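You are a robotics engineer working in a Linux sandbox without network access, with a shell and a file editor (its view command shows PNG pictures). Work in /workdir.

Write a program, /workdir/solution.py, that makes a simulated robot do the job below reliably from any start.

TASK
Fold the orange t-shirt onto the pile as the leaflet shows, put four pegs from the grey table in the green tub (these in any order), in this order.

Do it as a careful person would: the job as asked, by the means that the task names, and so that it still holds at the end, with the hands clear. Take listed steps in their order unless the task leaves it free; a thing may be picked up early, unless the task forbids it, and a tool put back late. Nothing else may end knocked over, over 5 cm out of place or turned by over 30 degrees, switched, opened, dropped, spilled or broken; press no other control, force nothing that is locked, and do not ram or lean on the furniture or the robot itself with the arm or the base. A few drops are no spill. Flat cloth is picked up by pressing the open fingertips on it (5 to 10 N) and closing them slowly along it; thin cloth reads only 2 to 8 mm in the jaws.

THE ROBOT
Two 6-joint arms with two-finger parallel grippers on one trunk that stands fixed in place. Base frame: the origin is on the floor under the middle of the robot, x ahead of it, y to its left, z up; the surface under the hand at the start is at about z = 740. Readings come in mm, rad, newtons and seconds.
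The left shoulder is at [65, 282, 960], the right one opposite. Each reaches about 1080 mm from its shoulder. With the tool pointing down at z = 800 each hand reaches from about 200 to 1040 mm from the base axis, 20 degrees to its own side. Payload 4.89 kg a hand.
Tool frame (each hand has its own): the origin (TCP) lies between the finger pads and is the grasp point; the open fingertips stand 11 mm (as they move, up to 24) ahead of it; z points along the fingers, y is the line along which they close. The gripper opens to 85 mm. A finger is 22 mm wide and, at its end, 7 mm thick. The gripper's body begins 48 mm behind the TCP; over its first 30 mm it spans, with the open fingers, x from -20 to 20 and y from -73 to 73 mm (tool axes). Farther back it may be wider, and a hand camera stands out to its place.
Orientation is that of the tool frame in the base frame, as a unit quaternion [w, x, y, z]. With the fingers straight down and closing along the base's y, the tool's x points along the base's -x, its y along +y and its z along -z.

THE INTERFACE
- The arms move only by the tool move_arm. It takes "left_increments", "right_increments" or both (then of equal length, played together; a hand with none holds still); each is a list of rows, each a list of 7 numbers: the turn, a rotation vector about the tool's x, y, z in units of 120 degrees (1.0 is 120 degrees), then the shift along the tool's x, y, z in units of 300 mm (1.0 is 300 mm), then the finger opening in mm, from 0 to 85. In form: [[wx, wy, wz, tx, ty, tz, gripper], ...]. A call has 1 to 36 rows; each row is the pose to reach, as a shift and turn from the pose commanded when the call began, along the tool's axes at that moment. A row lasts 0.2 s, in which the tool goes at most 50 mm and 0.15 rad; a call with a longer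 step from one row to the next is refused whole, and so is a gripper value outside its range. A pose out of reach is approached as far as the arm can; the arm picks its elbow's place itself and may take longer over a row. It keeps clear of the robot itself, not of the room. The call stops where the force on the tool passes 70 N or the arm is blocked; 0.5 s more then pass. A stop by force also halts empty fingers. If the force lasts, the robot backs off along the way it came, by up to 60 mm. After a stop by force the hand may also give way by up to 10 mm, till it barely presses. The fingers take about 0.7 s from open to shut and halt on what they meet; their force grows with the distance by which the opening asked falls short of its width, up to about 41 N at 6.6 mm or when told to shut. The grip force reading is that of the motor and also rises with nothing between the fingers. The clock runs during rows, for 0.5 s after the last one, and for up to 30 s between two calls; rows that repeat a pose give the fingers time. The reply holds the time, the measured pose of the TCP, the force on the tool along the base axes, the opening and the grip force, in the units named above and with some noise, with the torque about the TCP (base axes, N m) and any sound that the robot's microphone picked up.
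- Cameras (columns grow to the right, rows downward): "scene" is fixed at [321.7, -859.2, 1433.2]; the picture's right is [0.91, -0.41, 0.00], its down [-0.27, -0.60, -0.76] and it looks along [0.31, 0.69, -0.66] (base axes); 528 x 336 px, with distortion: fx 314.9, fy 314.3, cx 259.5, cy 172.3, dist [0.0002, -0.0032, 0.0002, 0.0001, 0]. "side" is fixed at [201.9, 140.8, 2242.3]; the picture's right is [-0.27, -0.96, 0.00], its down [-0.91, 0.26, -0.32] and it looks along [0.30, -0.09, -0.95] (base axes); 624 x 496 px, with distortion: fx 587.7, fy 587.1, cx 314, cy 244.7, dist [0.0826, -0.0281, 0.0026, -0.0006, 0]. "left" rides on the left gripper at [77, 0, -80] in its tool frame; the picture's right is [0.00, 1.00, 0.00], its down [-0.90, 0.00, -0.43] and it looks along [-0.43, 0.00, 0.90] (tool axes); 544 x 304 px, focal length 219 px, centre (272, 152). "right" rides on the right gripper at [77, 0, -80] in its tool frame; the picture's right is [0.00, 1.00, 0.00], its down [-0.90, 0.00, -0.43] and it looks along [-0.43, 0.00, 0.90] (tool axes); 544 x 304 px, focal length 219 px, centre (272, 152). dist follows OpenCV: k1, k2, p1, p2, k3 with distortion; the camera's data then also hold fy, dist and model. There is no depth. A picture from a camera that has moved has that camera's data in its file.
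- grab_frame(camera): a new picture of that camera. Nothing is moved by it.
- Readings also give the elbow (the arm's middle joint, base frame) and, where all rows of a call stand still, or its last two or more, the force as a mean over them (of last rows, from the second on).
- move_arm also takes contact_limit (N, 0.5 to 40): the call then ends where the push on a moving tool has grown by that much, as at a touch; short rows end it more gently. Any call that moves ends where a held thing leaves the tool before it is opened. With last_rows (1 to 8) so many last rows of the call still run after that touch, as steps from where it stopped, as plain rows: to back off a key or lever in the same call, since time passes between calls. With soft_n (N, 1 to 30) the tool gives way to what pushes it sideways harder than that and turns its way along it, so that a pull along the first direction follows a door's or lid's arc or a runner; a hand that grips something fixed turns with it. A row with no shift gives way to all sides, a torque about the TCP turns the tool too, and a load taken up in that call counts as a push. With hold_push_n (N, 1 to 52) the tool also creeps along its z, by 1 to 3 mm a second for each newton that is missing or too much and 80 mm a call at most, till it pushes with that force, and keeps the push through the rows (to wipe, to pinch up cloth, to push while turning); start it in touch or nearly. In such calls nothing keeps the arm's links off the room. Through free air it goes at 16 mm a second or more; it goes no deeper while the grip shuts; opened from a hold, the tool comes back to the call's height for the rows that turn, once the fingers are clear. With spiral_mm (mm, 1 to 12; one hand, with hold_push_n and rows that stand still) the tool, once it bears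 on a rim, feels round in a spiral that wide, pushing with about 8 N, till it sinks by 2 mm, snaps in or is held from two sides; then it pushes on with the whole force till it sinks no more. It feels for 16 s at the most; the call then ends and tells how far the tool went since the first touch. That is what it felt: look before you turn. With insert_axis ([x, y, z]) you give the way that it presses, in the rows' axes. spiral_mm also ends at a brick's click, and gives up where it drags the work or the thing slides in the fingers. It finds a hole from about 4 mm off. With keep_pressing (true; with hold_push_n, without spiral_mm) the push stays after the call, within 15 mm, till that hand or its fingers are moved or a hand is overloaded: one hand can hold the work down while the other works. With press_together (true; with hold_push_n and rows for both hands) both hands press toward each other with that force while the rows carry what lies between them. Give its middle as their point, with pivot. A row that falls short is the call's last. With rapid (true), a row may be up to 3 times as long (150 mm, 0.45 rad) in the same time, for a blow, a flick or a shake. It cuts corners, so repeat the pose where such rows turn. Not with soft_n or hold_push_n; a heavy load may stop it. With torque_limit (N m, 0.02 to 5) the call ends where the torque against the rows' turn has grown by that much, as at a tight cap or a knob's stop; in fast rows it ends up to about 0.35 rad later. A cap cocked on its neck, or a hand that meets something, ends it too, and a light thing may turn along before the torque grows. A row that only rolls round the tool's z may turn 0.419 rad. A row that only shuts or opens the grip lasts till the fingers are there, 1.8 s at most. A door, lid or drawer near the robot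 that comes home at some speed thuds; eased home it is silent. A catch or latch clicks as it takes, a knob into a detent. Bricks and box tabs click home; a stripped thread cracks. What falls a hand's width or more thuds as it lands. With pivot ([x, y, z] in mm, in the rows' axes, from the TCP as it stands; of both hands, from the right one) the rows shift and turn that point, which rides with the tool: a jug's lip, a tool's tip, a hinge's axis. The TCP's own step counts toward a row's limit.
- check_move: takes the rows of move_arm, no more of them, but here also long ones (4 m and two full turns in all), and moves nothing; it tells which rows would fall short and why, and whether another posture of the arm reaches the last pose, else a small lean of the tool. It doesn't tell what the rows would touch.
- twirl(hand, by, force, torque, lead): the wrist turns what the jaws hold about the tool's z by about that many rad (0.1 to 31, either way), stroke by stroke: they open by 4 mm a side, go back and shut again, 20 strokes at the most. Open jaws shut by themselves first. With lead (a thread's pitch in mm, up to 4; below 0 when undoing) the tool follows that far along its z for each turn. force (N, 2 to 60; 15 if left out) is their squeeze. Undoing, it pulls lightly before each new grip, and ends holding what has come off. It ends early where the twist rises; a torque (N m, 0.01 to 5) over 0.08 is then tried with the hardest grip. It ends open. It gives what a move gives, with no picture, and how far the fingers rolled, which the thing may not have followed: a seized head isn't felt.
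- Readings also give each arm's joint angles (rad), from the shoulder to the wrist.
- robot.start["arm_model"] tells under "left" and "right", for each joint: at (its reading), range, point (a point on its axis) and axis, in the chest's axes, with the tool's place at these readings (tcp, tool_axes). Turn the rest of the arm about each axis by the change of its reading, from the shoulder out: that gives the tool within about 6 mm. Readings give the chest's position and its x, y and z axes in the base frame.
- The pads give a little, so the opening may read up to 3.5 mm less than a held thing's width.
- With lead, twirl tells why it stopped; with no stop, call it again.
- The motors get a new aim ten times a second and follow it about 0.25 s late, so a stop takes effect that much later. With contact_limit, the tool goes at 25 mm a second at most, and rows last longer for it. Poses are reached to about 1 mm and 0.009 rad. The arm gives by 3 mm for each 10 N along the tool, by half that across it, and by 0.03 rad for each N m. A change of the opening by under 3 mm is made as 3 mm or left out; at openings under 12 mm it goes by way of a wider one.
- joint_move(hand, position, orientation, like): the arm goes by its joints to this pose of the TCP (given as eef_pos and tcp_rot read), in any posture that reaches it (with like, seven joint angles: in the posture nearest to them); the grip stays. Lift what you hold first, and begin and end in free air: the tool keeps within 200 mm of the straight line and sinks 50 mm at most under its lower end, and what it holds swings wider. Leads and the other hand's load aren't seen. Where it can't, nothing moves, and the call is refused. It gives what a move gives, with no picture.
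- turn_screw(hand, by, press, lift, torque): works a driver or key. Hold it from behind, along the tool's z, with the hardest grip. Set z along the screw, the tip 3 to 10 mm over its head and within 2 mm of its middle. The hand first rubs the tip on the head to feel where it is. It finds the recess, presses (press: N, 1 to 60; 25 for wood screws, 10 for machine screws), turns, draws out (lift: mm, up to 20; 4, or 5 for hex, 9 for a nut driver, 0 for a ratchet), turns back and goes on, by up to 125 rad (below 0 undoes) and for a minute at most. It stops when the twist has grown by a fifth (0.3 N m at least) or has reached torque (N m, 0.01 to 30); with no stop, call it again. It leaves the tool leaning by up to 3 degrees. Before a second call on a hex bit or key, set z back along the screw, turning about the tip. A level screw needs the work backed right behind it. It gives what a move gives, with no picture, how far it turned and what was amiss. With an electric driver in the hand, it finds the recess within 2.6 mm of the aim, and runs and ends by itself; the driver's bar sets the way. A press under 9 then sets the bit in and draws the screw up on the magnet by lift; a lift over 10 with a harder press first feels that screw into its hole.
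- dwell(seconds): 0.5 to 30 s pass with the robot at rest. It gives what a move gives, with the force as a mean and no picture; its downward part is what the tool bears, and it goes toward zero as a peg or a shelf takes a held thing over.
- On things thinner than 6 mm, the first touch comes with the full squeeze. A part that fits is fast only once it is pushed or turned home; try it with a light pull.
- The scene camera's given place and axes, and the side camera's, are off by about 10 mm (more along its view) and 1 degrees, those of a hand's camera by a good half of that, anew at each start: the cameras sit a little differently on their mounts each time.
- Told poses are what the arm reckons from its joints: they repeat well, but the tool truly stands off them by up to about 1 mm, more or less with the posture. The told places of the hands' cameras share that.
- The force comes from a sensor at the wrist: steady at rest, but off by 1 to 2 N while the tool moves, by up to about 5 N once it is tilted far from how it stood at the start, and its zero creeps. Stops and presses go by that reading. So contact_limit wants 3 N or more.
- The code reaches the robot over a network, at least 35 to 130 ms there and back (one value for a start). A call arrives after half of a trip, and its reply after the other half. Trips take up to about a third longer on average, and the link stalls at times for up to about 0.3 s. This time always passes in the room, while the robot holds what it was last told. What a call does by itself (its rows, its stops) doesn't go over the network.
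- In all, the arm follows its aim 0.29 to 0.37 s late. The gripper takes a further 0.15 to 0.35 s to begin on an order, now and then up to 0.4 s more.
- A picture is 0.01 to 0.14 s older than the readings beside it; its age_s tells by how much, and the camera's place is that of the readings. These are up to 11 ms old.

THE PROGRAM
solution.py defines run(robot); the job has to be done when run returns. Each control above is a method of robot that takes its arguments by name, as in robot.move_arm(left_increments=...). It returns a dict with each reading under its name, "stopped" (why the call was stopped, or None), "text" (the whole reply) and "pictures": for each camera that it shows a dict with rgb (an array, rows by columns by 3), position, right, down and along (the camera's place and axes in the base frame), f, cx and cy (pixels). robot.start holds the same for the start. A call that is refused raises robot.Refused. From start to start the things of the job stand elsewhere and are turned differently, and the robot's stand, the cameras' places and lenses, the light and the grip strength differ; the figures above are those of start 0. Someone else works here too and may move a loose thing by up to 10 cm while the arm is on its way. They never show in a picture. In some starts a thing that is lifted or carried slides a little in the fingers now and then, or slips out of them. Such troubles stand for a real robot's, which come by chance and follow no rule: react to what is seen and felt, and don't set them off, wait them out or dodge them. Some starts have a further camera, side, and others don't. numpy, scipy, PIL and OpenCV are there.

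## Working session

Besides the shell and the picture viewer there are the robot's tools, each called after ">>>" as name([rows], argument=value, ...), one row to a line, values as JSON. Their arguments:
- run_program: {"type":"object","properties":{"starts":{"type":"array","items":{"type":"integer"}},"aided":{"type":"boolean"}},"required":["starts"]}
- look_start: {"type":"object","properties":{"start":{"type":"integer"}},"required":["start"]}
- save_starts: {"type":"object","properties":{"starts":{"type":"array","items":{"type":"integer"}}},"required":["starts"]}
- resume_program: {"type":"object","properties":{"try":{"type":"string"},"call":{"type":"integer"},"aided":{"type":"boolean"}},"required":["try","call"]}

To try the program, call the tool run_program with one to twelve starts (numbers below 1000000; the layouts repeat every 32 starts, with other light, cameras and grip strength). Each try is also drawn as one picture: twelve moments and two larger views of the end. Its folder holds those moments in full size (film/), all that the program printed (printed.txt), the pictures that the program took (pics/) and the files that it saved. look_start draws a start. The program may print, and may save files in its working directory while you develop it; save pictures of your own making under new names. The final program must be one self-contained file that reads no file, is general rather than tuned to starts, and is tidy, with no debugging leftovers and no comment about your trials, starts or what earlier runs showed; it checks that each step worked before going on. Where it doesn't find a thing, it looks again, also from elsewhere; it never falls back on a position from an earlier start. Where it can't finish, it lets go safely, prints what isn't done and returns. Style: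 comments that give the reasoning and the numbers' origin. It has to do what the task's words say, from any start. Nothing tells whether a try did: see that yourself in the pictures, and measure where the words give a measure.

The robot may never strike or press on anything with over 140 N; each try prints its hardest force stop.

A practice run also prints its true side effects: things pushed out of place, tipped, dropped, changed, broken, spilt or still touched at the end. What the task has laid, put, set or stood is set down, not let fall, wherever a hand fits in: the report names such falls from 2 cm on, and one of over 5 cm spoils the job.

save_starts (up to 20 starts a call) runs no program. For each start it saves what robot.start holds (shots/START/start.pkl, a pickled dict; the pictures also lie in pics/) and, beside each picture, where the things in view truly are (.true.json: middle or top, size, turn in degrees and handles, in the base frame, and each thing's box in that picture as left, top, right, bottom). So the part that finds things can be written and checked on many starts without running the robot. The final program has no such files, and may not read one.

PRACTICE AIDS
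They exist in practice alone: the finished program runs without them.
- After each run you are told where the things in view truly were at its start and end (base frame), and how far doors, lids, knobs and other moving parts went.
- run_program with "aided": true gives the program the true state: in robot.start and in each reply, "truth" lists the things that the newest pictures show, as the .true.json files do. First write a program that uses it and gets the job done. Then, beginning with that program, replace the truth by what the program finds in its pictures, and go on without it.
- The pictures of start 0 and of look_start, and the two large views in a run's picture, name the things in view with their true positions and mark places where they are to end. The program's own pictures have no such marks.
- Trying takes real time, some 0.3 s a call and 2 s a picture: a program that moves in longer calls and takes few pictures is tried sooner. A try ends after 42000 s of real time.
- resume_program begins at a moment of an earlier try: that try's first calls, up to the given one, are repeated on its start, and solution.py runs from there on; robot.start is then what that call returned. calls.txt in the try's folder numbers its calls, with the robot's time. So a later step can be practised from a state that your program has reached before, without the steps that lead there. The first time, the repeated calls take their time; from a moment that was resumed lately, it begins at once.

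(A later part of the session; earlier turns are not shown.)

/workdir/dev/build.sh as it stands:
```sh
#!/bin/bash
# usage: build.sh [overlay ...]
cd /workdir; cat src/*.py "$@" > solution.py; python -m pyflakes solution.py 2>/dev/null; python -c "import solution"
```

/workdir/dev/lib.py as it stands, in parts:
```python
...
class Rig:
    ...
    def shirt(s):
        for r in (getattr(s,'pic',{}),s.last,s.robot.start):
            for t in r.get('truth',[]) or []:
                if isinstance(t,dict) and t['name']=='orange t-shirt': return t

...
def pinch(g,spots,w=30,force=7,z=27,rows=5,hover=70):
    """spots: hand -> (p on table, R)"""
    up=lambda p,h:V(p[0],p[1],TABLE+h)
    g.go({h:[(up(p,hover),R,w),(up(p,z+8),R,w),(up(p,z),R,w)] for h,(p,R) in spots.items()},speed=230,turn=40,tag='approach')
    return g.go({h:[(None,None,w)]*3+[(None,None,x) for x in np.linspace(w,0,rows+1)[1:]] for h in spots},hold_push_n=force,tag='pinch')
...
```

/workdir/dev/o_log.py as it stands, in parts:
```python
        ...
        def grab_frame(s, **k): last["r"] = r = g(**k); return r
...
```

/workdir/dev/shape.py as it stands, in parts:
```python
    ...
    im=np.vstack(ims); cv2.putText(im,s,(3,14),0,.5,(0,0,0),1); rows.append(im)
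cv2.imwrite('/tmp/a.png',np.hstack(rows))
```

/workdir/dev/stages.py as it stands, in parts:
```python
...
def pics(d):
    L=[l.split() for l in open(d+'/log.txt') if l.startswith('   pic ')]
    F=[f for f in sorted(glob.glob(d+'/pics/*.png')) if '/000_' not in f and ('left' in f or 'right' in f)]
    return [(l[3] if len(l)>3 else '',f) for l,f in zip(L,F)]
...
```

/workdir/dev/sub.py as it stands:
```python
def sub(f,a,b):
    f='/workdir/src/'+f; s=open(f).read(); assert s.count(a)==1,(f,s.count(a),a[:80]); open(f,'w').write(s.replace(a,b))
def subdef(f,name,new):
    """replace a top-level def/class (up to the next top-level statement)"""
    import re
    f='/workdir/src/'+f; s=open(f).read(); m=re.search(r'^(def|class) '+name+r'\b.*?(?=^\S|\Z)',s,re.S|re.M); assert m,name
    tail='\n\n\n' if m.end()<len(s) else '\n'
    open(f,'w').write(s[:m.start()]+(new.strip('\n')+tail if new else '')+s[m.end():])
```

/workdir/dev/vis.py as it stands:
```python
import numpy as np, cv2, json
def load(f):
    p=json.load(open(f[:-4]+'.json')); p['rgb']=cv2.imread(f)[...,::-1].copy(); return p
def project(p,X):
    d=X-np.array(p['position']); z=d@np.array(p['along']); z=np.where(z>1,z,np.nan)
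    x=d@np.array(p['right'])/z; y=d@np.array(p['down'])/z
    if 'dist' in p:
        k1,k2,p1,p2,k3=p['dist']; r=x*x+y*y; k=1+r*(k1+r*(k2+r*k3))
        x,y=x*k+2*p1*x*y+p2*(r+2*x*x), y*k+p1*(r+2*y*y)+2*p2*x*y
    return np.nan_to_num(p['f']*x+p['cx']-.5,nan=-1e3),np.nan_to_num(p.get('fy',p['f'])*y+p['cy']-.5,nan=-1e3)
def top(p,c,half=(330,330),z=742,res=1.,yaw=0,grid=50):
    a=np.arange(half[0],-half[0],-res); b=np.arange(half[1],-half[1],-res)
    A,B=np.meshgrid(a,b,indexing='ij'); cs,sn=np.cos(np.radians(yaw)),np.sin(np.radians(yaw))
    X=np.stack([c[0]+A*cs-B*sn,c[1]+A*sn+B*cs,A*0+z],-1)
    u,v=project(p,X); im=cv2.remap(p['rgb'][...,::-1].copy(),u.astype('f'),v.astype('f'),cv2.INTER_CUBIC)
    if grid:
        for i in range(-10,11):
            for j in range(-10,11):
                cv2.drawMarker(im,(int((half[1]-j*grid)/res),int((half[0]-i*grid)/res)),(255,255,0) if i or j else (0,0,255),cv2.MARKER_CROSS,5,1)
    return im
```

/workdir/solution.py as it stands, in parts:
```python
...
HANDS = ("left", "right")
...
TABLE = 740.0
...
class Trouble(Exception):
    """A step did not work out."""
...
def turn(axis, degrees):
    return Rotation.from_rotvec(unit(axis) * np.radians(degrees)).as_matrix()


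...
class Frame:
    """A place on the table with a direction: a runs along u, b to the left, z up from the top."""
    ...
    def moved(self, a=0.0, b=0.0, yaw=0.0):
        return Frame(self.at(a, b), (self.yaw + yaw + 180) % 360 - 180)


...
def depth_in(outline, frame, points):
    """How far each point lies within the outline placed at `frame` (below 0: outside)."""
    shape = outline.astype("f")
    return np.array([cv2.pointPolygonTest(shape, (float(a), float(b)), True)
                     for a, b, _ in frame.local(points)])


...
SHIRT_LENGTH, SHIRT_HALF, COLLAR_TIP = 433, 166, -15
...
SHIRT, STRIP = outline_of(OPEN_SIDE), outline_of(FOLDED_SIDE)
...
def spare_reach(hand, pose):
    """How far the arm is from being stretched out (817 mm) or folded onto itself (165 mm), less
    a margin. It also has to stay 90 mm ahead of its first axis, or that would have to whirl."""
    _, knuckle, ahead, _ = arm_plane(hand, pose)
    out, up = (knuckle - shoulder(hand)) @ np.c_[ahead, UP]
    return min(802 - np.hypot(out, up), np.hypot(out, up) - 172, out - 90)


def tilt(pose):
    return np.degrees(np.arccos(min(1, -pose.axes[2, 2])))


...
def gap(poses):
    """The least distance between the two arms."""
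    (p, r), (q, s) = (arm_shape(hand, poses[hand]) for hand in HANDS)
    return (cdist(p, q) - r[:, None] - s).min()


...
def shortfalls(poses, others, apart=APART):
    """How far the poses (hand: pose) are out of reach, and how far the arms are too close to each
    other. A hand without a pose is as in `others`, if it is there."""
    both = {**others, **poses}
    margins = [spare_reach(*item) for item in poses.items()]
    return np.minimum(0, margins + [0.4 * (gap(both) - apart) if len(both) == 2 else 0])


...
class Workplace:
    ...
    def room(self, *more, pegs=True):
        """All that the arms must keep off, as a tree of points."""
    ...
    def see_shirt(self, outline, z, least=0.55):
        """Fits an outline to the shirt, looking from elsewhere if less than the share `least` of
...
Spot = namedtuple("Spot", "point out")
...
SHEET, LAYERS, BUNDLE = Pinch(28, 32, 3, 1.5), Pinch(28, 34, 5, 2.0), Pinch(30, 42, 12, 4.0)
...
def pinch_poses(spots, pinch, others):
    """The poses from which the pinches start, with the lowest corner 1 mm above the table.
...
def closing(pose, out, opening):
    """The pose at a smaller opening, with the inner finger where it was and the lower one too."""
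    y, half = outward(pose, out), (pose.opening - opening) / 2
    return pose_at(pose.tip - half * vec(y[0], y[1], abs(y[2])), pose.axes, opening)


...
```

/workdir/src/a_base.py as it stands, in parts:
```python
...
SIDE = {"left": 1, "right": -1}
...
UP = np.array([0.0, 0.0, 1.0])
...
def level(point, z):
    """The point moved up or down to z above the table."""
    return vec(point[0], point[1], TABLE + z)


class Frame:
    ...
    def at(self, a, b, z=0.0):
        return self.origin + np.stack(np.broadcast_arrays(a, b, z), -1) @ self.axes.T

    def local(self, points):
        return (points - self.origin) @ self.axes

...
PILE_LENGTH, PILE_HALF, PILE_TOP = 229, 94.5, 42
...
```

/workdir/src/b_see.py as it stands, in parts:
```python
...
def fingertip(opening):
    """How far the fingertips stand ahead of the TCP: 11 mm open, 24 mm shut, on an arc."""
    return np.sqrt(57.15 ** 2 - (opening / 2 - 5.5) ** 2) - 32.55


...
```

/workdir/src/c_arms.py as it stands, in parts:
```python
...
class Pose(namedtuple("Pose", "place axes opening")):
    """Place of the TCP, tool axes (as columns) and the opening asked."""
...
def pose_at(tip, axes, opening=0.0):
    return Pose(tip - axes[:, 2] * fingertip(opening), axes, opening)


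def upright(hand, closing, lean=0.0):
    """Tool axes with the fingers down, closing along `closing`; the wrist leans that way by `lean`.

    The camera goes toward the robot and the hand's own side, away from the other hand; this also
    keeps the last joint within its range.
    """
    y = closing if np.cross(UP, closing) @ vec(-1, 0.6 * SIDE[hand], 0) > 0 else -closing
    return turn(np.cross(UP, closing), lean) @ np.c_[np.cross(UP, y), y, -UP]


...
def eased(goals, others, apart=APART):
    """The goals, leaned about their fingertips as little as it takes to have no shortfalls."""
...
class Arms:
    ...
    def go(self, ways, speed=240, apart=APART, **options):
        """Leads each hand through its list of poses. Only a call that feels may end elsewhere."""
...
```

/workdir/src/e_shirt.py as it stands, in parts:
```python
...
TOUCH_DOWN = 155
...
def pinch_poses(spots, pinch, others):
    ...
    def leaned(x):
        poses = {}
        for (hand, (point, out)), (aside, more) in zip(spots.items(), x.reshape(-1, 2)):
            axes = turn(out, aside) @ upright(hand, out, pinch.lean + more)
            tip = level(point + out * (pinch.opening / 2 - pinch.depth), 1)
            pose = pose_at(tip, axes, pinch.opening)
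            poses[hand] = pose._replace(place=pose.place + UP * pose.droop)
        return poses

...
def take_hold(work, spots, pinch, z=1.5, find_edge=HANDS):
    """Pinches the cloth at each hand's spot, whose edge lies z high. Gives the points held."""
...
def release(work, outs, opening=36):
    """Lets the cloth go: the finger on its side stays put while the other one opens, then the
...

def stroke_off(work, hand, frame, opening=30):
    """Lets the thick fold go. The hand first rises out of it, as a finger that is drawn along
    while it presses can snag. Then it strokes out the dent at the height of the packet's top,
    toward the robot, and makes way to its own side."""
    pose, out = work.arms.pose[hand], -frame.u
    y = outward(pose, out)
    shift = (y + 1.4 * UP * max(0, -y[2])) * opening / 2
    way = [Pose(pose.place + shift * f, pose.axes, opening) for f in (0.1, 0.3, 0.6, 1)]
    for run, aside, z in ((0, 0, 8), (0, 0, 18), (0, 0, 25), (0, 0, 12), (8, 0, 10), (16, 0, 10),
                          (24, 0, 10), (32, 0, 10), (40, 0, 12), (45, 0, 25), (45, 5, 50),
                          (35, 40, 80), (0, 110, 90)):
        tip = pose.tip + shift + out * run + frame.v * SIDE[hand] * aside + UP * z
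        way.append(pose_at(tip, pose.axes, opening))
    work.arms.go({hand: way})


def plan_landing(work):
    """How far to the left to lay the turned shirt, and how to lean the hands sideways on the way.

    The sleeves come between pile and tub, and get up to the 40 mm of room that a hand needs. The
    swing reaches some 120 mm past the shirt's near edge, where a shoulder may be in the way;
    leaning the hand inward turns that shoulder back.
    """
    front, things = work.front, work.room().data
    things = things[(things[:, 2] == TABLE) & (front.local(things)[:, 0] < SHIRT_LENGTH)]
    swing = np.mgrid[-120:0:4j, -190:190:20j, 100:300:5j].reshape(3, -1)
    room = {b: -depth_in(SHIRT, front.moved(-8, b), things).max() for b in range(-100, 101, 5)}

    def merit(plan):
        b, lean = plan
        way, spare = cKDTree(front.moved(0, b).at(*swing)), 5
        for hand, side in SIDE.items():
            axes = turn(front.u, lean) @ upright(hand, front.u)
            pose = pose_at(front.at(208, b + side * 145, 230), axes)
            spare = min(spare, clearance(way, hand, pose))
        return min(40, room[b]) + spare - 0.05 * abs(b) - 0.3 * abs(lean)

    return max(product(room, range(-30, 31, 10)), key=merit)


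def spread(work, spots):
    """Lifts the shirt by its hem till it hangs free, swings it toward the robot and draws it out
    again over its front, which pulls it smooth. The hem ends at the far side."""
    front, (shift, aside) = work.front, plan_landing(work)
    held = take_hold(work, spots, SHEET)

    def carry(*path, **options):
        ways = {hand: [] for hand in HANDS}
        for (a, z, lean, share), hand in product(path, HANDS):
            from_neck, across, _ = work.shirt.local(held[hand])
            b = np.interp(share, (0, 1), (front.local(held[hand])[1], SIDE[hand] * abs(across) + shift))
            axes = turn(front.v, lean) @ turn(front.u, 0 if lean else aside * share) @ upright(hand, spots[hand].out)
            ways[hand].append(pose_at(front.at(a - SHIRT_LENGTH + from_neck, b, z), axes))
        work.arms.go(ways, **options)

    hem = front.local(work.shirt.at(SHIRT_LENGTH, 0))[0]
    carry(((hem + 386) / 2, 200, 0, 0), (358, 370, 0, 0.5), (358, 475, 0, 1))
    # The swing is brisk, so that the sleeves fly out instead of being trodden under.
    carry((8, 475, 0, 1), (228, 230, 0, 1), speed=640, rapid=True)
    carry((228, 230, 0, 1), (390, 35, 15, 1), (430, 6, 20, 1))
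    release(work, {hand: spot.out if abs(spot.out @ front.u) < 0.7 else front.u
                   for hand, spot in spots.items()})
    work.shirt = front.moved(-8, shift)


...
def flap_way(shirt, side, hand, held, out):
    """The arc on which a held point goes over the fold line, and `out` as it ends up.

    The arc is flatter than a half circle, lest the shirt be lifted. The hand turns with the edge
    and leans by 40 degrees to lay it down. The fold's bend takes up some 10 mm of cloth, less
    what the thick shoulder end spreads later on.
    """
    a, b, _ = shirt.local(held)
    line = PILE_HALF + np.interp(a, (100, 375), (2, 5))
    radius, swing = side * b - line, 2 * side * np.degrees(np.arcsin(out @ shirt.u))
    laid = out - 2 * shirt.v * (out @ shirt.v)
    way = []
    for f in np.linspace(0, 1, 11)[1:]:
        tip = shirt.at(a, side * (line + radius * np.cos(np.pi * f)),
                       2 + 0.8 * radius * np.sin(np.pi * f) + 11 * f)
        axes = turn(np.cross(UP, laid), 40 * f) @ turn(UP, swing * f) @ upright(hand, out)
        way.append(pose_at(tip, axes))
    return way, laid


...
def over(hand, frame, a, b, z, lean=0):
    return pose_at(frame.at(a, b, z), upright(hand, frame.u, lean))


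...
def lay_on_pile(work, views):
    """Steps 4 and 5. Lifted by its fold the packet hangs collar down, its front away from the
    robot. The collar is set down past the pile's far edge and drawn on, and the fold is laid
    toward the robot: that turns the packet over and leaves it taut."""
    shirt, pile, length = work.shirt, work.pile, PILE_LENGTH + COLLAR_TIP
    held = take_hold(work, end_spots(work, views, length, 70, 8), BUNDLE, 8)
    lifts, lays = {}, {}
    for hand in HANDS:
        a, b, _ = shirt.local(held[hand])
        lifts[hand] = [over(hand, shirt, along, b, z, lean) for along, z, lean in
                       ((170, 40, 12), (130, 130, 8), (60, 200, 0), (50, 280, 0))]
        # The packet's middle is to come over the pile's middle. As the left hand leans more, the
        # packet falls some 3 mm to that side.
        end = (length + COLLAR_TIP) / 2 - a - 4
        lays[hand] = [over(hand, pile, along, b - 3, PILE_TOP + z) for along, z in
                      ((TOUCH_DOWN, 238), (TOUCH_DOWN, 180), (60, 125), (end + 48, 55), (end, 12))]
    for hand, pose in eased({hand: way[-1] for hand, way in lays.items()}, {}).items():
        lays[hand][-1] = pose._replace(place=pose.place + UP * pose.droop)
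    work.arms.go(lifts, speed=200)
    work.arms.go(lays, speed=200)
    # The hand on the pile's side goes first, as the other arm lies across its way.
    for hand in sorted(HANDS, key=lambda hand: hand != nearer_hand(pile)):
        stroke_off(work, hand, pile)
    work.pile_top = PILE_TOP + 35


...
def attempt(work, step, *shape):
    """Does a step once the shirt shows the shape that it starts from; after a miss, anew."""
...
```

```bash
cd /workdir; cat dev/sub.py; python - <<'E'
import sys; sys.path.insert(0,'dev')
from sub import *
subdef('src/e_shirt.py','stroke_off','''def stroke_off(work, hand, frame):
    """Lets the thick fold go, strokes out its dent, and makes way to the hand's own side.

    The squeezed layers may cling to the inner fingertip. They come off as both fingers back away
    from them, and else as the fingers shut in the air. Only then does the hand stroke toward the
    robot, at the height of the packet's top, where it barely presses.
    """
    pose = work.arms.pose[hand]
    a, b, low = frame.local(pose.tip - UP * pose.droop)
    top, way = PILE_TOP + 22, []
    for run, aside, z, opening in (
            *[(0, 0, low, opening) for opening in (4, 10, 18, 30, 30)], (0, 0, top, 30),
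            (0, 0, top + 10, 30), (0, 0, top + 26, 30), *[(0, 0, top + 26, 0)] * 4,
            *[(run, 0, top, 0) for run in range(0, 41, 8)], (45, 0, top + 15, 0),
            (45, 5, top + 40, 30), (35, 40, top + 70, 30), (0, 110, top + 80, 30)):
        way.append(resting(frame.at(a - run, b + SIDE[hand] * aside, z), pose.axes, opening))
    work.arms.go({hand: way})
''')
sub('src/c_arms.py','''def upright(hand, closing''','''def resting(point, axes, opening=0.0):
    """The pose with the fingertips over `point`, and their lowest corner at its height."""
    return pose_at(point + UP * Pose(point, axes, opening).droop, axes, opening)


def upright(hand, closing''')
sub('src/e_shirt.py','''            tip = level(point + out * (pinch.opening / 2 - pinch.depth), 1)
            pose = pose_at(tip, axes, pinch.opening)
            poses[hand] = pose._replace(place=pose.place + UP * pose.droop)
''','''            tip = level(point + out * (pinch.opening / 2 - pinch.depth), 1)
            poses[hand] = resting(tip, axes, pinch.opening)
''')
sub('src/e_shirt.py','''        lays[hand] = [over(hand, pile, along, b - 3, PILE_TOP + z) for along, z in
                      ((TOUCH_DOWN, 238), (TOUCH_DOWN, 180), (60, 125), (end + 48, 55), (end, 12))]
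    for hand, pose in eased({hand: way[-1] for hand, way in lays.items()}, {}).items():
        lays[hand][-1] = pose._replace(place=pose.place + UP * pose.droop)
''','''        lays[hand] = [over(hand, pile, along, b - 2, PILE_TOP + z) for along, z in
                      ((TOUCH_DOWN, 238), (TOUCH_DOWN, 180), (60, 125), (end + 48, 55), (end, 24))]
    # The last 10 mm go straight down: fingertips that press while they slide catch in the cloth.
    for hand, pose in eased({hand: way[-1] for hand, way in lays.items()}, {}).items():
        lays[hand][-1:] = [resting(pose.tip - UP * down, pose.axes) for down in (0, 10)]
''')
sub('src/e_shirt.py','np.interp(a, (100, 375), (2, 5))','np.interp(a, (100, 375), (2, 0))')
E
cut -c1-260 runs/020_start11/log.txt | tail -16; cat runs/020_start11/printed.txt; tail -16 runs/020_start11/calls.txt
```

```text
def sub(f,a,b):
    f='/workdir/src/'+f; s=open(f).read(); assert s.count(a)==1,(f,s.count(a),a[:80]); open(f,'w').write(s.replace(a,b))
def subdef(f,name,new):
    """replace a top-level def/class (up to the next top-level statement)"""
    import re
    f='/workdir/src/'+f; s=open(f).read(); m=re.search(r'^(def|class) '+name+r'\b.*?(?=^\S|\Z)',s,re.S|re.M); assert m,name
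    tail='\n\n\n' if m.end()<len(s) else '\n'
    open(f,'w').write(s[:m.start()]+(new.strip('\n')+tail if new else '')+s[m.end():])
   pic 17 left attempt.see_shirt.look
   pic 18 right attempt.see_shirt.look
30.3 74s attempt.turn_face_down.spread.take_hold.travel.travel l tip[242 -86  57] err[-0.  -0.4 -0.1] w32.5 f[1 0 1] r tip[ 284 -395   58] err[-0.3  0.2 -0.2] w32.5 f[2 1 0]  
   pic 19 left attempt.turn_face_down.spread.take_hold
   pic 20 right attempt.turn_face_down.spread.take_hold
32.1 87s attempt.turn_face_down.spread.take_hold l tip[245 -86   2] err[-0.   0.6 -0.1] w32.5 f[ 0 -1  1] r tip[ 268 -393    6] err[ 0.6 -0.1 -0.2] w32.5 f[1 0 0]  
35.2 153s attempt.turn_face_down.spread.take_hold l tip[261 -86   2] err[ 0.2 -0.4  0.7] w3.1 f[-1 -1  5] r tip[ 267 -378    3] err[-0.1 -0.4 -1.4] w3.1 f[ 0  0 19]  
39.8 244s attempt.turn_face_down.spread.carry l tip[558  10 475] err[ 2.3  0.6 -4.4] w3.1 f[ 0 -3  0] r tip[ 581 -281  475] err[ 0.8 -0.5 -2.4] w3.1 f[ 0  1 -1]  
42.6 299s attempt.turn_face_down.spread.carry l tip[428   3 230] err[ 0.6  0.5 -2.7] w3.1 f[ 1 -2  0] r tip[ 451 -288  230] err[-1.1  0.4 -1.5] w3.1 f[0 1 0]  
45.1 346s attempt.turn_face_down.spread.carry l tip[630  13   6] err[-0.1  0.9 -3.1] w3.6 f[-2  0  5] r tip[ 653 -278    6] err[-0.5  0.4  0.3] w3.1 f[-2  1  8]  
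48.9 387s attempt.turn_face_down.spread.release l tip[671  15 102] err[ 0.2  1.3 -4.4] w36.4 f[0 0 1] r tip[ 655 -321   96] err[-0.2  0.4 -2.6] w36.4 f[1 0 0]  
52.8 397s see_shirt.look.travel.travel l tip[402  19 376] err[ 0.8  1.2 -2.8] w84.8 f[-1  0  0] r tip[ 419 -321  376] err[-0.3  0.6 -1.8] w85.3 f[1 0 0]  
   pic 21 left see_shirt.look
   pic 22 right see_shirt.look
54.6 402s let_go l tip[403  20 374] err[ 0.3  0.1 -0.3] w84.8 f[0 0 0]  
56.1 405s let_go r tip[ 419 -320  375] err[ 0.3 -0.1 -0.3] w85.3 f[ 1  0 -1]  
(80, -20)
The shirt is not on the pile and the pegs are not in the tub: flip only.
26 26.1 s grab_frame
27 26.3 s grab_frame
28 30.3 s move_arm
29 30.4 s grab_frame
30 30.5 s grab_frame
31 32.1 s move_arm
32 35.2 s move_arm
33 39.8 s move_arm
34 42.6 s move_arm
35 45.1 s move_arm
36 48.9 s move_arm
37 52.8 s move_arm
38 52.9 s grab_frame
39 53.0 s grab_frame
40 54.6 s move_arm
41 56.1 s move_armTraceback (most recent call last):
  File "<stdin>", line 3, in <module>
  File "/workdir/dev/sub.py", line 6, in subdef
    f='/workdir/src/'+f; s=open(f).read(); m=re.search(r'^(def|class) '+name+r'\b.*?(?=^\S|\Z)',s,re.S|re.M); assert m,name
                           ~~~~^^^
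FileNotFoundError: [Errno 2] No such file or directory: '/workdir/src/src/e_shirt.py'
```

View /workdir/runs/020_start11/film.png

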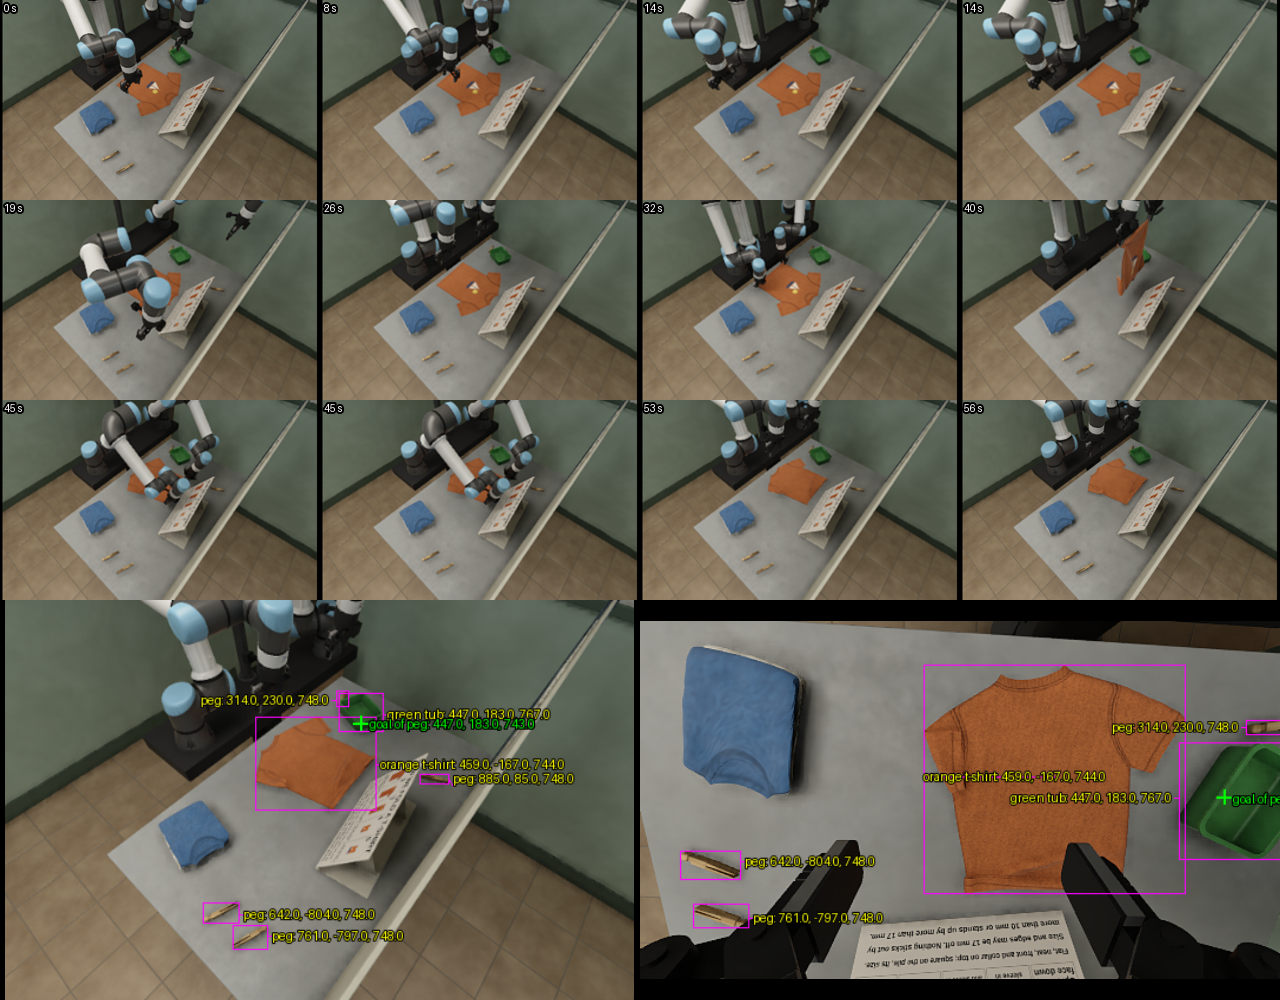

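```bash
cd /workdir; python - <<'E'
import sys; sys.path.insert(0,'dev')
from sub import *
subdef('e_shirt.py','stroke_off','''def stroke_off(work, hand, frame):
    """Lets the thick fold go, strokes out its dent, and makes way to the hand's own side.

    The squeezed layers may cling to the inner fingertip. They come off as both fingers back away
    from them, and else as the fingers shut in the air. Only then does the hand stroke toward the
    robot, at the height of the packet's top, where it barely presses.
    """
    pose = work.arms.pose[hand]
    a, b, low = frame.local(pose.tip - UP * pose.droop)
    top, way = PILE_TOP + 22, []
    for run, aside, z, opening in (
            *[(0, 0, low, opening) for opening in (4, 10, 18, 30, 30)], (0, 0, top, 30),
            (0, 0, top + 10, 30), (0, 0, top + 26, 30), *[(0, 0, top + 26, 0)] * 4,
            *[(run, 0, top, 0) for run in range(0, 41, 8)], (45, 0, top + 15, 0),
            (45, 5, top + 40, 30), (35, 40, top + 70, 30), (0, 110, top + 80, 30)):
        way.append(resting(frame.at(a - run, b + SIDE[hand] * aside, z), pose.axes, opening))
    work.arms.go({hand: way})
''')
sub('c_arms.py','''def upright(hand, closing''','''def resting(point, axes, opening=0.0):
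    """The pose with the fingertips over `point`, and their lowest corner at its height."""
    return pose_at(point + UP * Pose(point, axes, opening).droop, axes, opening)


def upright(hand, closing''')
sub('e_shirt.py','''            tip = level(point + out * (pinch.opening / 2 - pinch.depth), 1)
            pose = pose_at(tip, axes, pinch.opening)
            poses[hand] = pose._replace(place=pose.place + UP * pose.droop)
''','''            tip = level(point + out * (pinch.opening / 2 - pinch.depth), 1)
            poses[hand] = resting(tip, axes, pinch.opening)
''')
sub('e_shirt.py','''        lays[hand] = [over(hand, pile, along, b - 3, PILE_TOP + z) for along, z in
                      ((TOUCH_DOWN, 238), (TOUCH_DOWN, 180), (60, 125), (end + 48, 55), (end, 12))]
    for hand, pose in eased({hand: way[-1] for hand, way in lays.items()}, {}).items():
        lays[hand][-1] = pose._replace(place=pose.place + UP * pose.droop)
''','''        lays[hand] = [over(hand, pile, along, b - 2, PILE_TOP + z) for along, z in
                      ((TOUCH_DOWN, 238), (TOUCH_DOWN, 180), (60, 125), (end + 48, 55), (end, 24))]
    # The last 10 mm go straight down: fingertips that press while they slide catch in the cloth.
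    for hand, pose in eased({hand: way[-1] for hand, way in lays.items()}, {}).items():
        lays[hand][-1:] = [resting(pose.tip - UP * down, pose.axes) for down in (0, 10)]
''')
sub('e_shirt.py','np.interp(a, (100, 375), (2, 5))','np.interp(a, (100, 375), (2, 0))')
E
dev/build.sh; ls runs | tr '\n' ' '; for r in runs/*_start11; do echo $r; grep -n "carry((" $r/solution.py; cat $r/printed.txt | head -3; done; python - <<'E'
import pickle,glob,json,numpy as np
for s in range(32):
    f=glob.glob(f'/workdir/shots/{s}/**/*.true.json',recursive=True)
    for g in f:
        T=json.load(open(g)); T=T if isinstance(T,list) else T.get('things',T)
        t=[t for t in T if 'orange' in t['name']]
        if t: print(s, np.round(t[0]['own_corners'][:2])[:,:2].tolist(),end='; '); break
E
```

```text
003_start3 004_start12 004_start3 004_start4 004_start8 005_start1 005_start13 005_start17 005_start19 005_start2 005_start20 005_start22 005_start25 005_start29 005_start3 005_start6 005_start8 006_start13 006_start17 006_start19 006_start2 006_start20 006_start22 006_start25 006_start27 006_start28 006_start29 006_start6 006_start8 007_start2 008_start2 009_start1 009_start10 009_start11 009_start13 009_start15 009_start19 009_start21 009_start23 009_start25 009_start3 009_start6 009_start8 010_start0 010_start10 010_start11 010_start12 010_start18 010_start24 010_start25 010_start26 010_start27 010_start28 010_start6 010_start8 011_start11 012_start0 012_start10 012_start11 012_start16 012_start2 012_start21 012_start6 012_start8 013_start0 013_start1 013_start2 014_start0 014_start1 014_start10 014_start11 014_start16 014_start19 014_start2 014_start24 014_start26 014_start31 014_start6 014_start8 015_start2 016_start1 016_start11 016_start12 016_start15 016_start18 016_start2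 016_start23 016_start24 016_start26 016_start31 016_start4 016_start6 017_start15 018_start15 019_start15 020_start11 020_start43 021_start13 021_start14 021_start17 021_start19 021_start20 021_start22 021_start25 021_start27 021_start3 021_start5 021_start7 021_start9 022_start14 023_start14 024_start14 025_start14 026_start14 runs/009_start11
11 D
[] l w40.3 g0.0 r w41.1 g0.0 
    ["right hand out of reach, approached as far as the arm can: row 5 (row 5: the arm would meet the robot's body; short by 19.0 mm and 0.14 rad)"]
runs/010_start11
746:    carry((193, 200, 0, 0), (358, 370, 0, 0.5), (358, 475, 0, 1))
747:    carry((8, 475, 0, 1), (228, 230, 0, 1), speed=640, rapid=True)
748:    carry((228, 230, 0, 1), (390, 35, 15, 1), (430, 6, 20, 1))
Traceback (most recent call last):
runs/011_start11
746:    carry((193, 200, 0, 0), (358, 370, 0, 0.5), (358, 475, 0, 1))
747:    carry((8, 475, 0, 1), (228, 230, 0, 1), speed=640, rapid=True)
748:    carry((228, 230, 0, 1), (390, 35, 15, 1), (430, 6, 20, 1))
runs/012_start11
789:    carry((193, 200, 0, 0), (358, 370, 0, 0.5), (358, 475, 0, 1))
790:    carry((8, 475, 0, 1), (228, 230, 0, 1), speed=640, rapid=True)
791:    carry((228, 230, 0, 1), (390, 35, 15, 1), (430, 6, 20, 1))
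The shirt is not on the pile and the pegs are not in the tub: the shirt has not the shape that it should have now.
runs/014_start11
820:    carry(((hem + 386) / 2, 200, 0, 0), (358, 370, 0, 0.5), (358, 475, 0, 1))
824:    carry((8 + back, 475, 0, 1), (228 + back, 230, 0, 1), speed=640, rapid=True)
825:    carry((228 + back, 230, 0, 1), (390, 35, 15, 1), (430, 6, 20, 1))
The shirt is not on the pile and the pegs are not in the tub: the shirt has not the shape that it should have now.
runs/016_start11
847:    carry(((hem + 386) / 2, 200, 0, 0), (358, 370, 0, 0.5), (358, 475, 0, 1))
849:    carry((8, 475, 0, 1), (228, 230, 0, 1), speed=640, rapid=True)
850:    carry((228, 230, 0, 1), (390, 35, 15, 1), (430, 6, 20, 1))
The shirt is not on the pile and the pegs are not in the tub: the shirt has not the shape that it should have now.
runs/020_start11
888:    carry(((hem + 386) / 2, 200, 0, 0), (358, 370, 0, 0.5), (358, 475, 0, 1))
890:    carry((8, 475, 0, 1), (228, 230, 0, 1), speed=640, rapid=True)
891:    carry((228, 230, 0, 1), (390, 35, 15, 1), (430, 6, 20, 1))
(80, -20)
The shirt is not on the pile and the pegs are not in the tub: flip only.
0 [[408.0, 121.0], [423.0, -211.0]]; 1 [[281.0, 24.0], [299.0, -308.0]]; 2 [[281.0, 164.0], [282.0, -169.0]]; 3 [[404.0, 159.0], [422.0, -173.0]]; 4 [[431.0, 124.0], [449.0, -208.0]]; 5 [[450.0, 124.0], [466.0, -208.0]]; 6 [[225.0, 110.0], [240.0, -223.0]]; 7 [[431.0, 124.0], [449.0, -208.0]]; 8 [[364.0, 150.0], [381.0, -183.0]]; 9 [[431.0, 174.0], [449.0, -158.0]]; 10 [[431.0, 124.0], [449.0, -208.0]]; 11 [[231.0, -75.0], [249.0, -408.0]]; 12 [[381.0, 174.0], [399.0, -158.0]]; 13 [[331.0, 174.0], [349.0, -158.0]]; 14 [[403.0, 144.0], [437.0, -187.0]]; 15 [[454.0, 156.0], [458.0, -177.0]]; 16 [[435.0, 239.0], [459.0, -93.0]]; 17 [[381.0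, 124.0], [399.0, -208.0]]; 18 [[431.0, 174.0], [449.0, -158.0]]; 19 [[365.0, 185.0], [379.0, -148.0]]; 20 [[363.0, 219.0], [383.0, -113.0]]; 21 [[498.0, 200.0], [512.0, -132.0]]; 22 [[406.0, 160.0], [393.0, -172.0]]; 23 [[481.0, 224.0], [499.0, -108.0]]; 24 [[484.0, 303.0], [476.0, -30.0]]; 25 [[287.0, 267.0], [288.0, -66.0]]; 26 [[422.0, 131.0], [428.0, -201.0]]; 27 [[382.0, 201.0], [400.0, -132.0]]; 28 [[381.0, 224.0], [399.0, -108.0]]; 29 [[331.0, 124.0], [349.0, -208.0]]; 30 [[402.0, 182.0], [419.0, -151.0]]; 31 [[445.0, 121.0], [473.0, -211.0]]; 
```

```bash
cd /workdir; sed -n 812,826p runs/014_start11/solution.py; grep -n "carry" runs/014_start11/log.txt | cut -c1-200 | head -4; python - <<'E'
import sys; sys.path[:0]=['/workdir','/workdir/dev']
from stages import *
ims=[]
for r in ('012','014','016','020'):
    try: P=pics(f'runs/{r}_start11')
    except Exception as e: print(r,e); continue
    k=[i for i,(w,f) in enumerate(P) if 'take_hold' in w][1]
    f=P[k+2][1]; im=top(load(f),(440,-200),(300,330),742,1.5,0,grid=0); cv2.putText(im,r,(3,14),0,.5,(0,255,255),1); ims.append(im)
cv2.imwrite('/tmp/a.png',np.hstack(ims))
E
```

```text
        for (a, z, lean, share), hand in product(path, HANDS):
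            from_neck, across, _ = work.shirt.local(held[hand])
            b = np.interp(share, (0, 1), (front.local(held[hand])[1], SIDE[hand] * abs(across) + shift))
            axes = turn(front.v, lean) @ upright(hand, spots[hand].out)
            ways[hand].append(pose_at(front.at(a - SHIRT_LENGTH + from_neck, b, z), axes))
        work.arms.go(ways, **options)

    hem = front.local(work.shirt.at(SHIRT_LENGTH, 0))[0]
    carry(((hem + 386) / 2, 200, 0, 0), (358, 370, 0, 0.5), (358, 475, 0, 1))
    # The swing is brisk, so that the sleeves fly out instead of being trodden under. The collar
    # flies 130 mm past the place where it is to lie, and must not strike the robot's stand.
    back = max(0, 290 - front.at(0, shift)[0])
    carry((8 + back, 475, 0, 1), (228 + back, 230, 0, 1), speed=640, rapid=True)
    carry((228 + back, 230, 0, 1), (390, 35, 15, 1), (430, 6, 20, 1))
    release(work, {hand: spot.out if abs(spot.out @ front.u) < 0.7 else front.u
33:38.8 328s turn_face_down.spread.carry l tip[562 -70 475] err[ 3.  -1.8 -4.4] w2.9 f[ 0 -1  0] r tip[ 585 -361  475] err[ 0.6 -1.  -3.1] w3.6 f[ 0  0 -1]  
34:40.9 391s turn_face_down.spread.carry l tip[482 -74 230] err[ 0.8 -0.1 -3.9] w2.9 f[ 0 -1  0] r tip[ 505 -365  230] err[-0.3  0.3 -3.2] w3.6 f[ 0  0 -1]  
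35:43.2 469s turn_face_down.spread.carry l tip[634 -67   6] err[ 0.2  1.3 -3.2] w2.9 f[-5 -1  6] r tip[ 657 -358    6] err[-0.3  1.1  0. ] w3.6 f[-2  1 12]  
```

View /tmp/a.png

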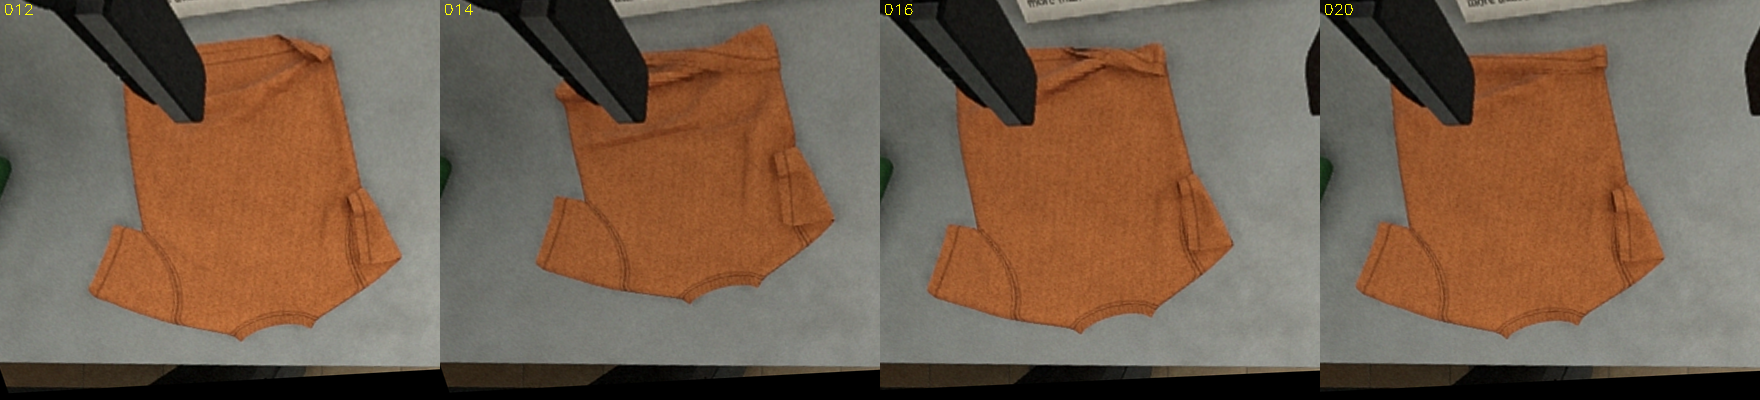

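```bash
cd /workdir; grep -h "spread.carry" runs/021_start{3,5,25}/log.txt runs/016_start{6,1,11}/log.txt | awk '{printf "%s ",$1} NR%3==0{print ""}'; python - <<'E'
import sys; sys.path[:0]=['/workdir']
from solution import *
hem=Frame((240,-241.5),3.1)
for db in (0,20,40,60,80):
  sp=Spot(hem.at(0,-153+db),-hem.u)
  print('inboard',db,'upright',round(spare_reach('right',pose_at(sp.point,upright('right',hem.u)))))
  for more in (0,-5):
    print('  more',more,[(a,round(min(spare_reach('right',p) for p in (P,closing(P,sp.out,0))))) for a in range(-60,61,15) for P in [resting(level(sp.point+sp.out*(16-28),1),turn(sp.out,a)@upright('right',sp.out,3+more),32)]])
  try:
    P=pinch_poses({'right':sp},SHEET,{})['right']; print('  ->',P.axes[:,2].round(2),round(tilt(P)),round(spare_reach('right',P)))
  except Trouble as t: print(t)
for name,h in (('6',Frame((232.5,-56.5),2.6)),('1',Frame((290,-142),3.1))):
    sp=Spot(h.at(0,-153),-h.u);P=pinch_poses({'right':sp},SHEET,{})['right']; print(name,round(spare_reach('right',pose_at(sp.point,upright('right',h.u)))),P.axes[:,2].round(2))
E
cat runs/009_start11/printed.txt | head -20; grep -n "def take_hold" -A32 runs/009_start11/solution.py | head -80
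```

```text
39.1 42.2 45.6 
38.9 41.1 43.7 
41.0 43.3 45.9 
39.0 41.8 45.1 
38.2 40.1 42.7 
40.6 43.4 46.0 
65.6 68.4 71.9 
90.3 93.2 96.5 
inboard 0 upright -114
  more 0 [(-60, 28), (-45, -21), (-30, -64), (-15, -97), (0, -118), (15, -109), (30, -73), (45, -27), (60, 25)]
  more -5 [(-60, 46), (-45, -1), (-30, -43), (-15, -75), (0, -91), (15, -81), (30, -49), (45, -6), (60, 44)]
  -> [-0.08  0.7  -0.71] 45 0
inboard 20 upright -112
  more 0 [(-60, 11), (-45, -36), (-30, -75), (-15, -102), (0, -116), (15, -97), (30, -57), (45, -8), (60, 46)]
  more -5 [(-60, 30), (-45, -15), (-30, -53), (-15, -79), (0, -89), (15, -70), (30, -34), (45, 12), (60, 64)]
  -> [ 0.   -0.66 -0.75] 41 0
inboard 40 upright -107
  more 0 [(-60, -6), (-45, -51), (-30, -85), (-15, -105), (0, -112), (15, -84), (30, -40), (45, 11), (60, 67)]
  more -5 [(-60, 15), (-45, -29), (-30, -62), (-15, -82), (0, -84), (15, -59), (30, -18), (45, 31), (60, 84)]
  -> [ 0.01 -0.6  -0.8 ] 37 0
inboard 60 upright -101
  more 0 [(-60, -22), (-45, -64), (-30, -92), (-15, -108), (0, -105), (15, -70), (30, -22), (45, 31), (60, 88)]
  more -5 [(-60, 0), (-45, -41), (-30, -70), (-15, -84), (0, -78), (15, -46), (30, -1), (45, 49), (60, 104)]
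  -> [ 0.02 -0.53 -0.85] 32 0
inboard 80 upright -93
  more 0 [(-60, -37), (-45, -76), (-30, -99), (-15, -109), (0, -97), (15, -55), (30, -4), (45, 51), (60, 108)]
  more -5 [(-60, -14), (-45, -52), (-30, -76), (-15, -84), (0, -70), (15, -32), (30, 16), (45, 69), (60, 124)]
  -> [ 0.03 -0.47 -0.88] 28 0
6 -23 [ 0.05 -0.1  -0.99]
1 -31 [ 0.03 -0.18 -0.98]
11 D
[] l w40.3 g0.0 r w41.1 g0.0 
    ["right hand out of reach, approached as far as the arm can: row 5 (row 5: the arm would meet the robot's body; short by 19.0 mm and 0.14 rad)"]
[approach] l w31.7 g0.1 r w32.0 g0.1 
    ["right hand out of reach, approached as far as the arm can: row 1 (row 1: the arm would meet the robot's body; short by 15.0 mm and 0.087 rad)"]
Traceback (most recent call last):
  File "solution.py", line 183, in run
    scoop(g,{h:(P(0,S[h]*b,0),-F.u) for h in HANDS},28,32,3)
    ~~~~~^^^^^^^^^^^^^^^^^^^^^^^^^^^^^^^^^^^^^^^^^^^^^^^^^^^
  File "solution.py", line 152, in scoop
    return g.play({h:[pose(h,x,1) for x in [w,w,*np.linspace(w,0,9)[1:],0,0]] for h in spots},hold_push_n=force,tag='pinch')
           ~~~~~~^^^^^^^^^^^^^^^^^^^^^^^^^^^^^^^^^^^^^^^^^^^^^^^^^^^^^^^^^^^^^^^^^^^^^^^^^^^^^^^^^^^^^^^^^^^^^^^^^^^^^^^^^^^
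  File "solution.py", line 31, in play
    r=s.robot.move_arm(**{h+'_increments':s.rows(h,p[i:i+size]) for h,p in paths.items()},**kw)
```

```bash
cd /workdir; for s in 020_start11 020_start43 021_start3 021_start5; do python -c "
import json;d=json.load(open('runs/$s/pics/000_scene.json'));print('$s',d['f'],d['position'])"; done; python - <<'E'
import pickle
s=pickle.load(open('/workdir/shots/11/start.pkl','rb'))
for j in s['arm_model']['right']['joints'] if 'joints' in s['arm_model']['right'] else s['arm_model']['right'].items(): print(j)
E
```

```text
020_start11 267.8 [1014.9, -823.5, 1750.7]
020_start43 275.8 [1006.0, -987.0, 1624.6]
021_start3 347.0 [1239.7, 668.9, 1394.2]
021_start5 253.2 [973.3, -656.6, 1721.9]
('at', [-0.3838, -0.01815, 0.0, 1.90415, 1.88496, 1.5708, -0.3824])
('range', [[-2.96706, 2.96706], [-1.65806, 1.95477], [0.0, 0.0], [0.03491, 2.86234], [-1.15192, 4.76475], [-2.96706, 2.96706], [-3.05433, 3.05433]])
('point', [[60.0, -420.0, 0.0], [111.7, -292.0, 0.0], [111.7, -292.0, 0.0], [55.4, -410.6, 424.9], [401.0, -550.1, 303.4], [448.6, -432.4, 303.4], [541.2, -469.8, 203.4]])
('axis', [[0.0, 0.0, 1.0], [0.3744, 0.9273, 0.0], [0.0, 0.0, 0.0], [0.3744, 0.9273, 0.0], [-0.3744, -0.9273, 0.0], [-0.9273, 0.3744, 0.0009], [-0.0008, 0.0003, -1.0]])
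('slides', [False, False, False, False, False, False, False])
('tcp', [541.1, -469.7, 61.3])
('tool_axes', [[-1.0, 0.0014, 0.0008], [0.0014, 1.0, 0.0003], [-0.0008, 0.0003, -1.0]])
```

```bash
cd /workdir; python - <<'E'
import sys; sys.path.insert(0,'dev')
from sub import *
subdef('e_shirt.py','plan_landing','''def plan_landing(work):
    """How far to the left to lay the turned shirt. Its sleeves come between pile and tub, and get
    up to the 40 mm of room that a hand needs."""
    front, things = work.front, work.room().data
    things = things[(things[:, 2] == TABLE) & (front.local(things)[:, 0] < SHIRT_LENGTH)]

    def merit(b):
        return min(40, -depth_in(SHIRT, front.moved(-8, b), things).max()) - 0.05 * abs(b)

    return max(range(-100, 101, 5), key=merit)
''')
sub('e_shirt.py','front, (shift, aside) = work.front, plan_landing(work)','front, shift = work.front, plan_landing(work)')
sub('e_shirt.py','turn(front.v, lean) @ turn(front.u, 0 if lean else aside * share) @ upright','turn(front.v, lean) @ upright')
E
cat > dev/o_flip2.py <<'E'


def _variant(work):
    f = round(work.robot.start["pictures"]["scene"]["f"], 1)
    return {267.8: "hem", 275.8: "turn", 347.0: "flank", 253.2: "turn"}.get(f, "hem")

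def spread(work, spots):
    front, shift = work.front, plan_landing(work)
    held = take_hold(work, spots, SHEET)
    def carry(*path, **options):
        ways = {hand: [] for hand in HANDS}
        for (a, z, lean, share), hand in product(path, HANDS):
            from_neck, across, _ = work.shirt.local(held[hand])
            b = np.interp(share, (0, 1), (front.local(held[hand])[1], SIDE[hand] * abs(across) + shift))
            tw = -90 * share * (1 - lean / 20) if hand == "right" and _variant(work) == "turn" else 0
            axes = turn(front.v, lean) @ turn(UP, tw) @ upright(hand, spots[hand].out)
            ways[hand].append(pose_at(front.at(a - SHIRT_LENGTH + from_neck, b, z), axes))
        work.arms.go(ways, **options)
    hem = front.local(work.shirt.at(SHIRT_LENGTH, 0))[0]
    carry(((hem + 386) / 2, 200, 0, 0), (358, 370, 0, 0.5), (358, 475, 0, 1))
    work.robot.grab_frame(camera="scene")
    carry((8, 475, 0, 1), (228, 230, 0, 1), speed=640, rapid=True)
    carry((228, 230, 0, 1), (390, 35, 15, 1), (430, 6, 20, 1))
    release(work, {hand: spot.out if abs(spot.out @ front.u) < 0.7 else front.u for hand, spot in spots.items()})
    work.shirt = front.moved(-8, shift)

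def pinch_poses(spots, pinch, others):
    def leaned(x):
        poses = {}
        for (hand, (point, out)), (aside, more) in zip(spots.items(), x.reshape(-1, 2)):
            axes = turn(out, aside) @ upright(hand, out, pinch.lean + more)
            tip = level(point + out * (pinch.opening / 2 - pinch.depth), 1)
            poses[hand] = resting(tip, axes, pinch.opening)
        return poses
    def amiss(x):
        poses = leaned(x)
        shut = {hand: closing(pose, spots[hand].out, 0) for hand, pose in poses.items()}
        return np.minimum(shortfalls(poses, others), shortfalls(shut, others))
    def faults(x):
        return np.r_[x[::2] / 10, np.maximum(x[1::2] / 6, -x[1::2] / 3), amiss(x)]
    x0 = np.zeros(2 * len(spots))
    if _HEM[0]: x0[-2] = 40 if "right" in spots else 0
    x = least_squares(faults, x0, max_nfev=60).x
    print("pinch", x.round(), amiss(x).round())
    return leaned(x)
_HEM = [False]
def turn_face_down(work, _):
    hem, spots = work.shirt.moved(SHIRT_LENGTH, 0, 180), {}
    for hand, side in SIDE.items():
        spots[hand] = Spot(hem.at(0, side * (SHIRT_HALF - 13)), -hem.u)
    if _variant(work) != "hem": spots["right"] = Spot(hem.at(20, -SHIRT_HALF), -hem.v)
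    else: _HEM[0] = True
    print(_variant(work))
    spread(work, spots)

def fold_shirt(work):
    attempt(work, turn_face_down, SHIRT, 1.5)
    work.see_shirt(SHIRT, 1.5, 0.3)
    raise Trouble("flip only")
E
dev/build.sh dev/o_log.py dev/o_flip2.py; python - <<'E'
import sys; sys.path[:0]=['/workdir']
import solution as S
from solution import *
S._HEM[0]=True
hem=Frame((240,-241.5),3.1)
P=pinch_poses({h:Spot(hem.at(0,153*s),-hem.u) for h,s in SIDE.items()},SHEET,{}); print({h:p.axes[:,2].round(2) for h,p in P.items()},gap(P))
E
```

```text
pinch [ 2.  0. 46. -6.] [ 0. -0. -0.]
{'left': array([ 0.06, -0.03, -1.  ]), 'right': array([-0.01, -0.72, -0.7 ])} 21.96148708450039
```

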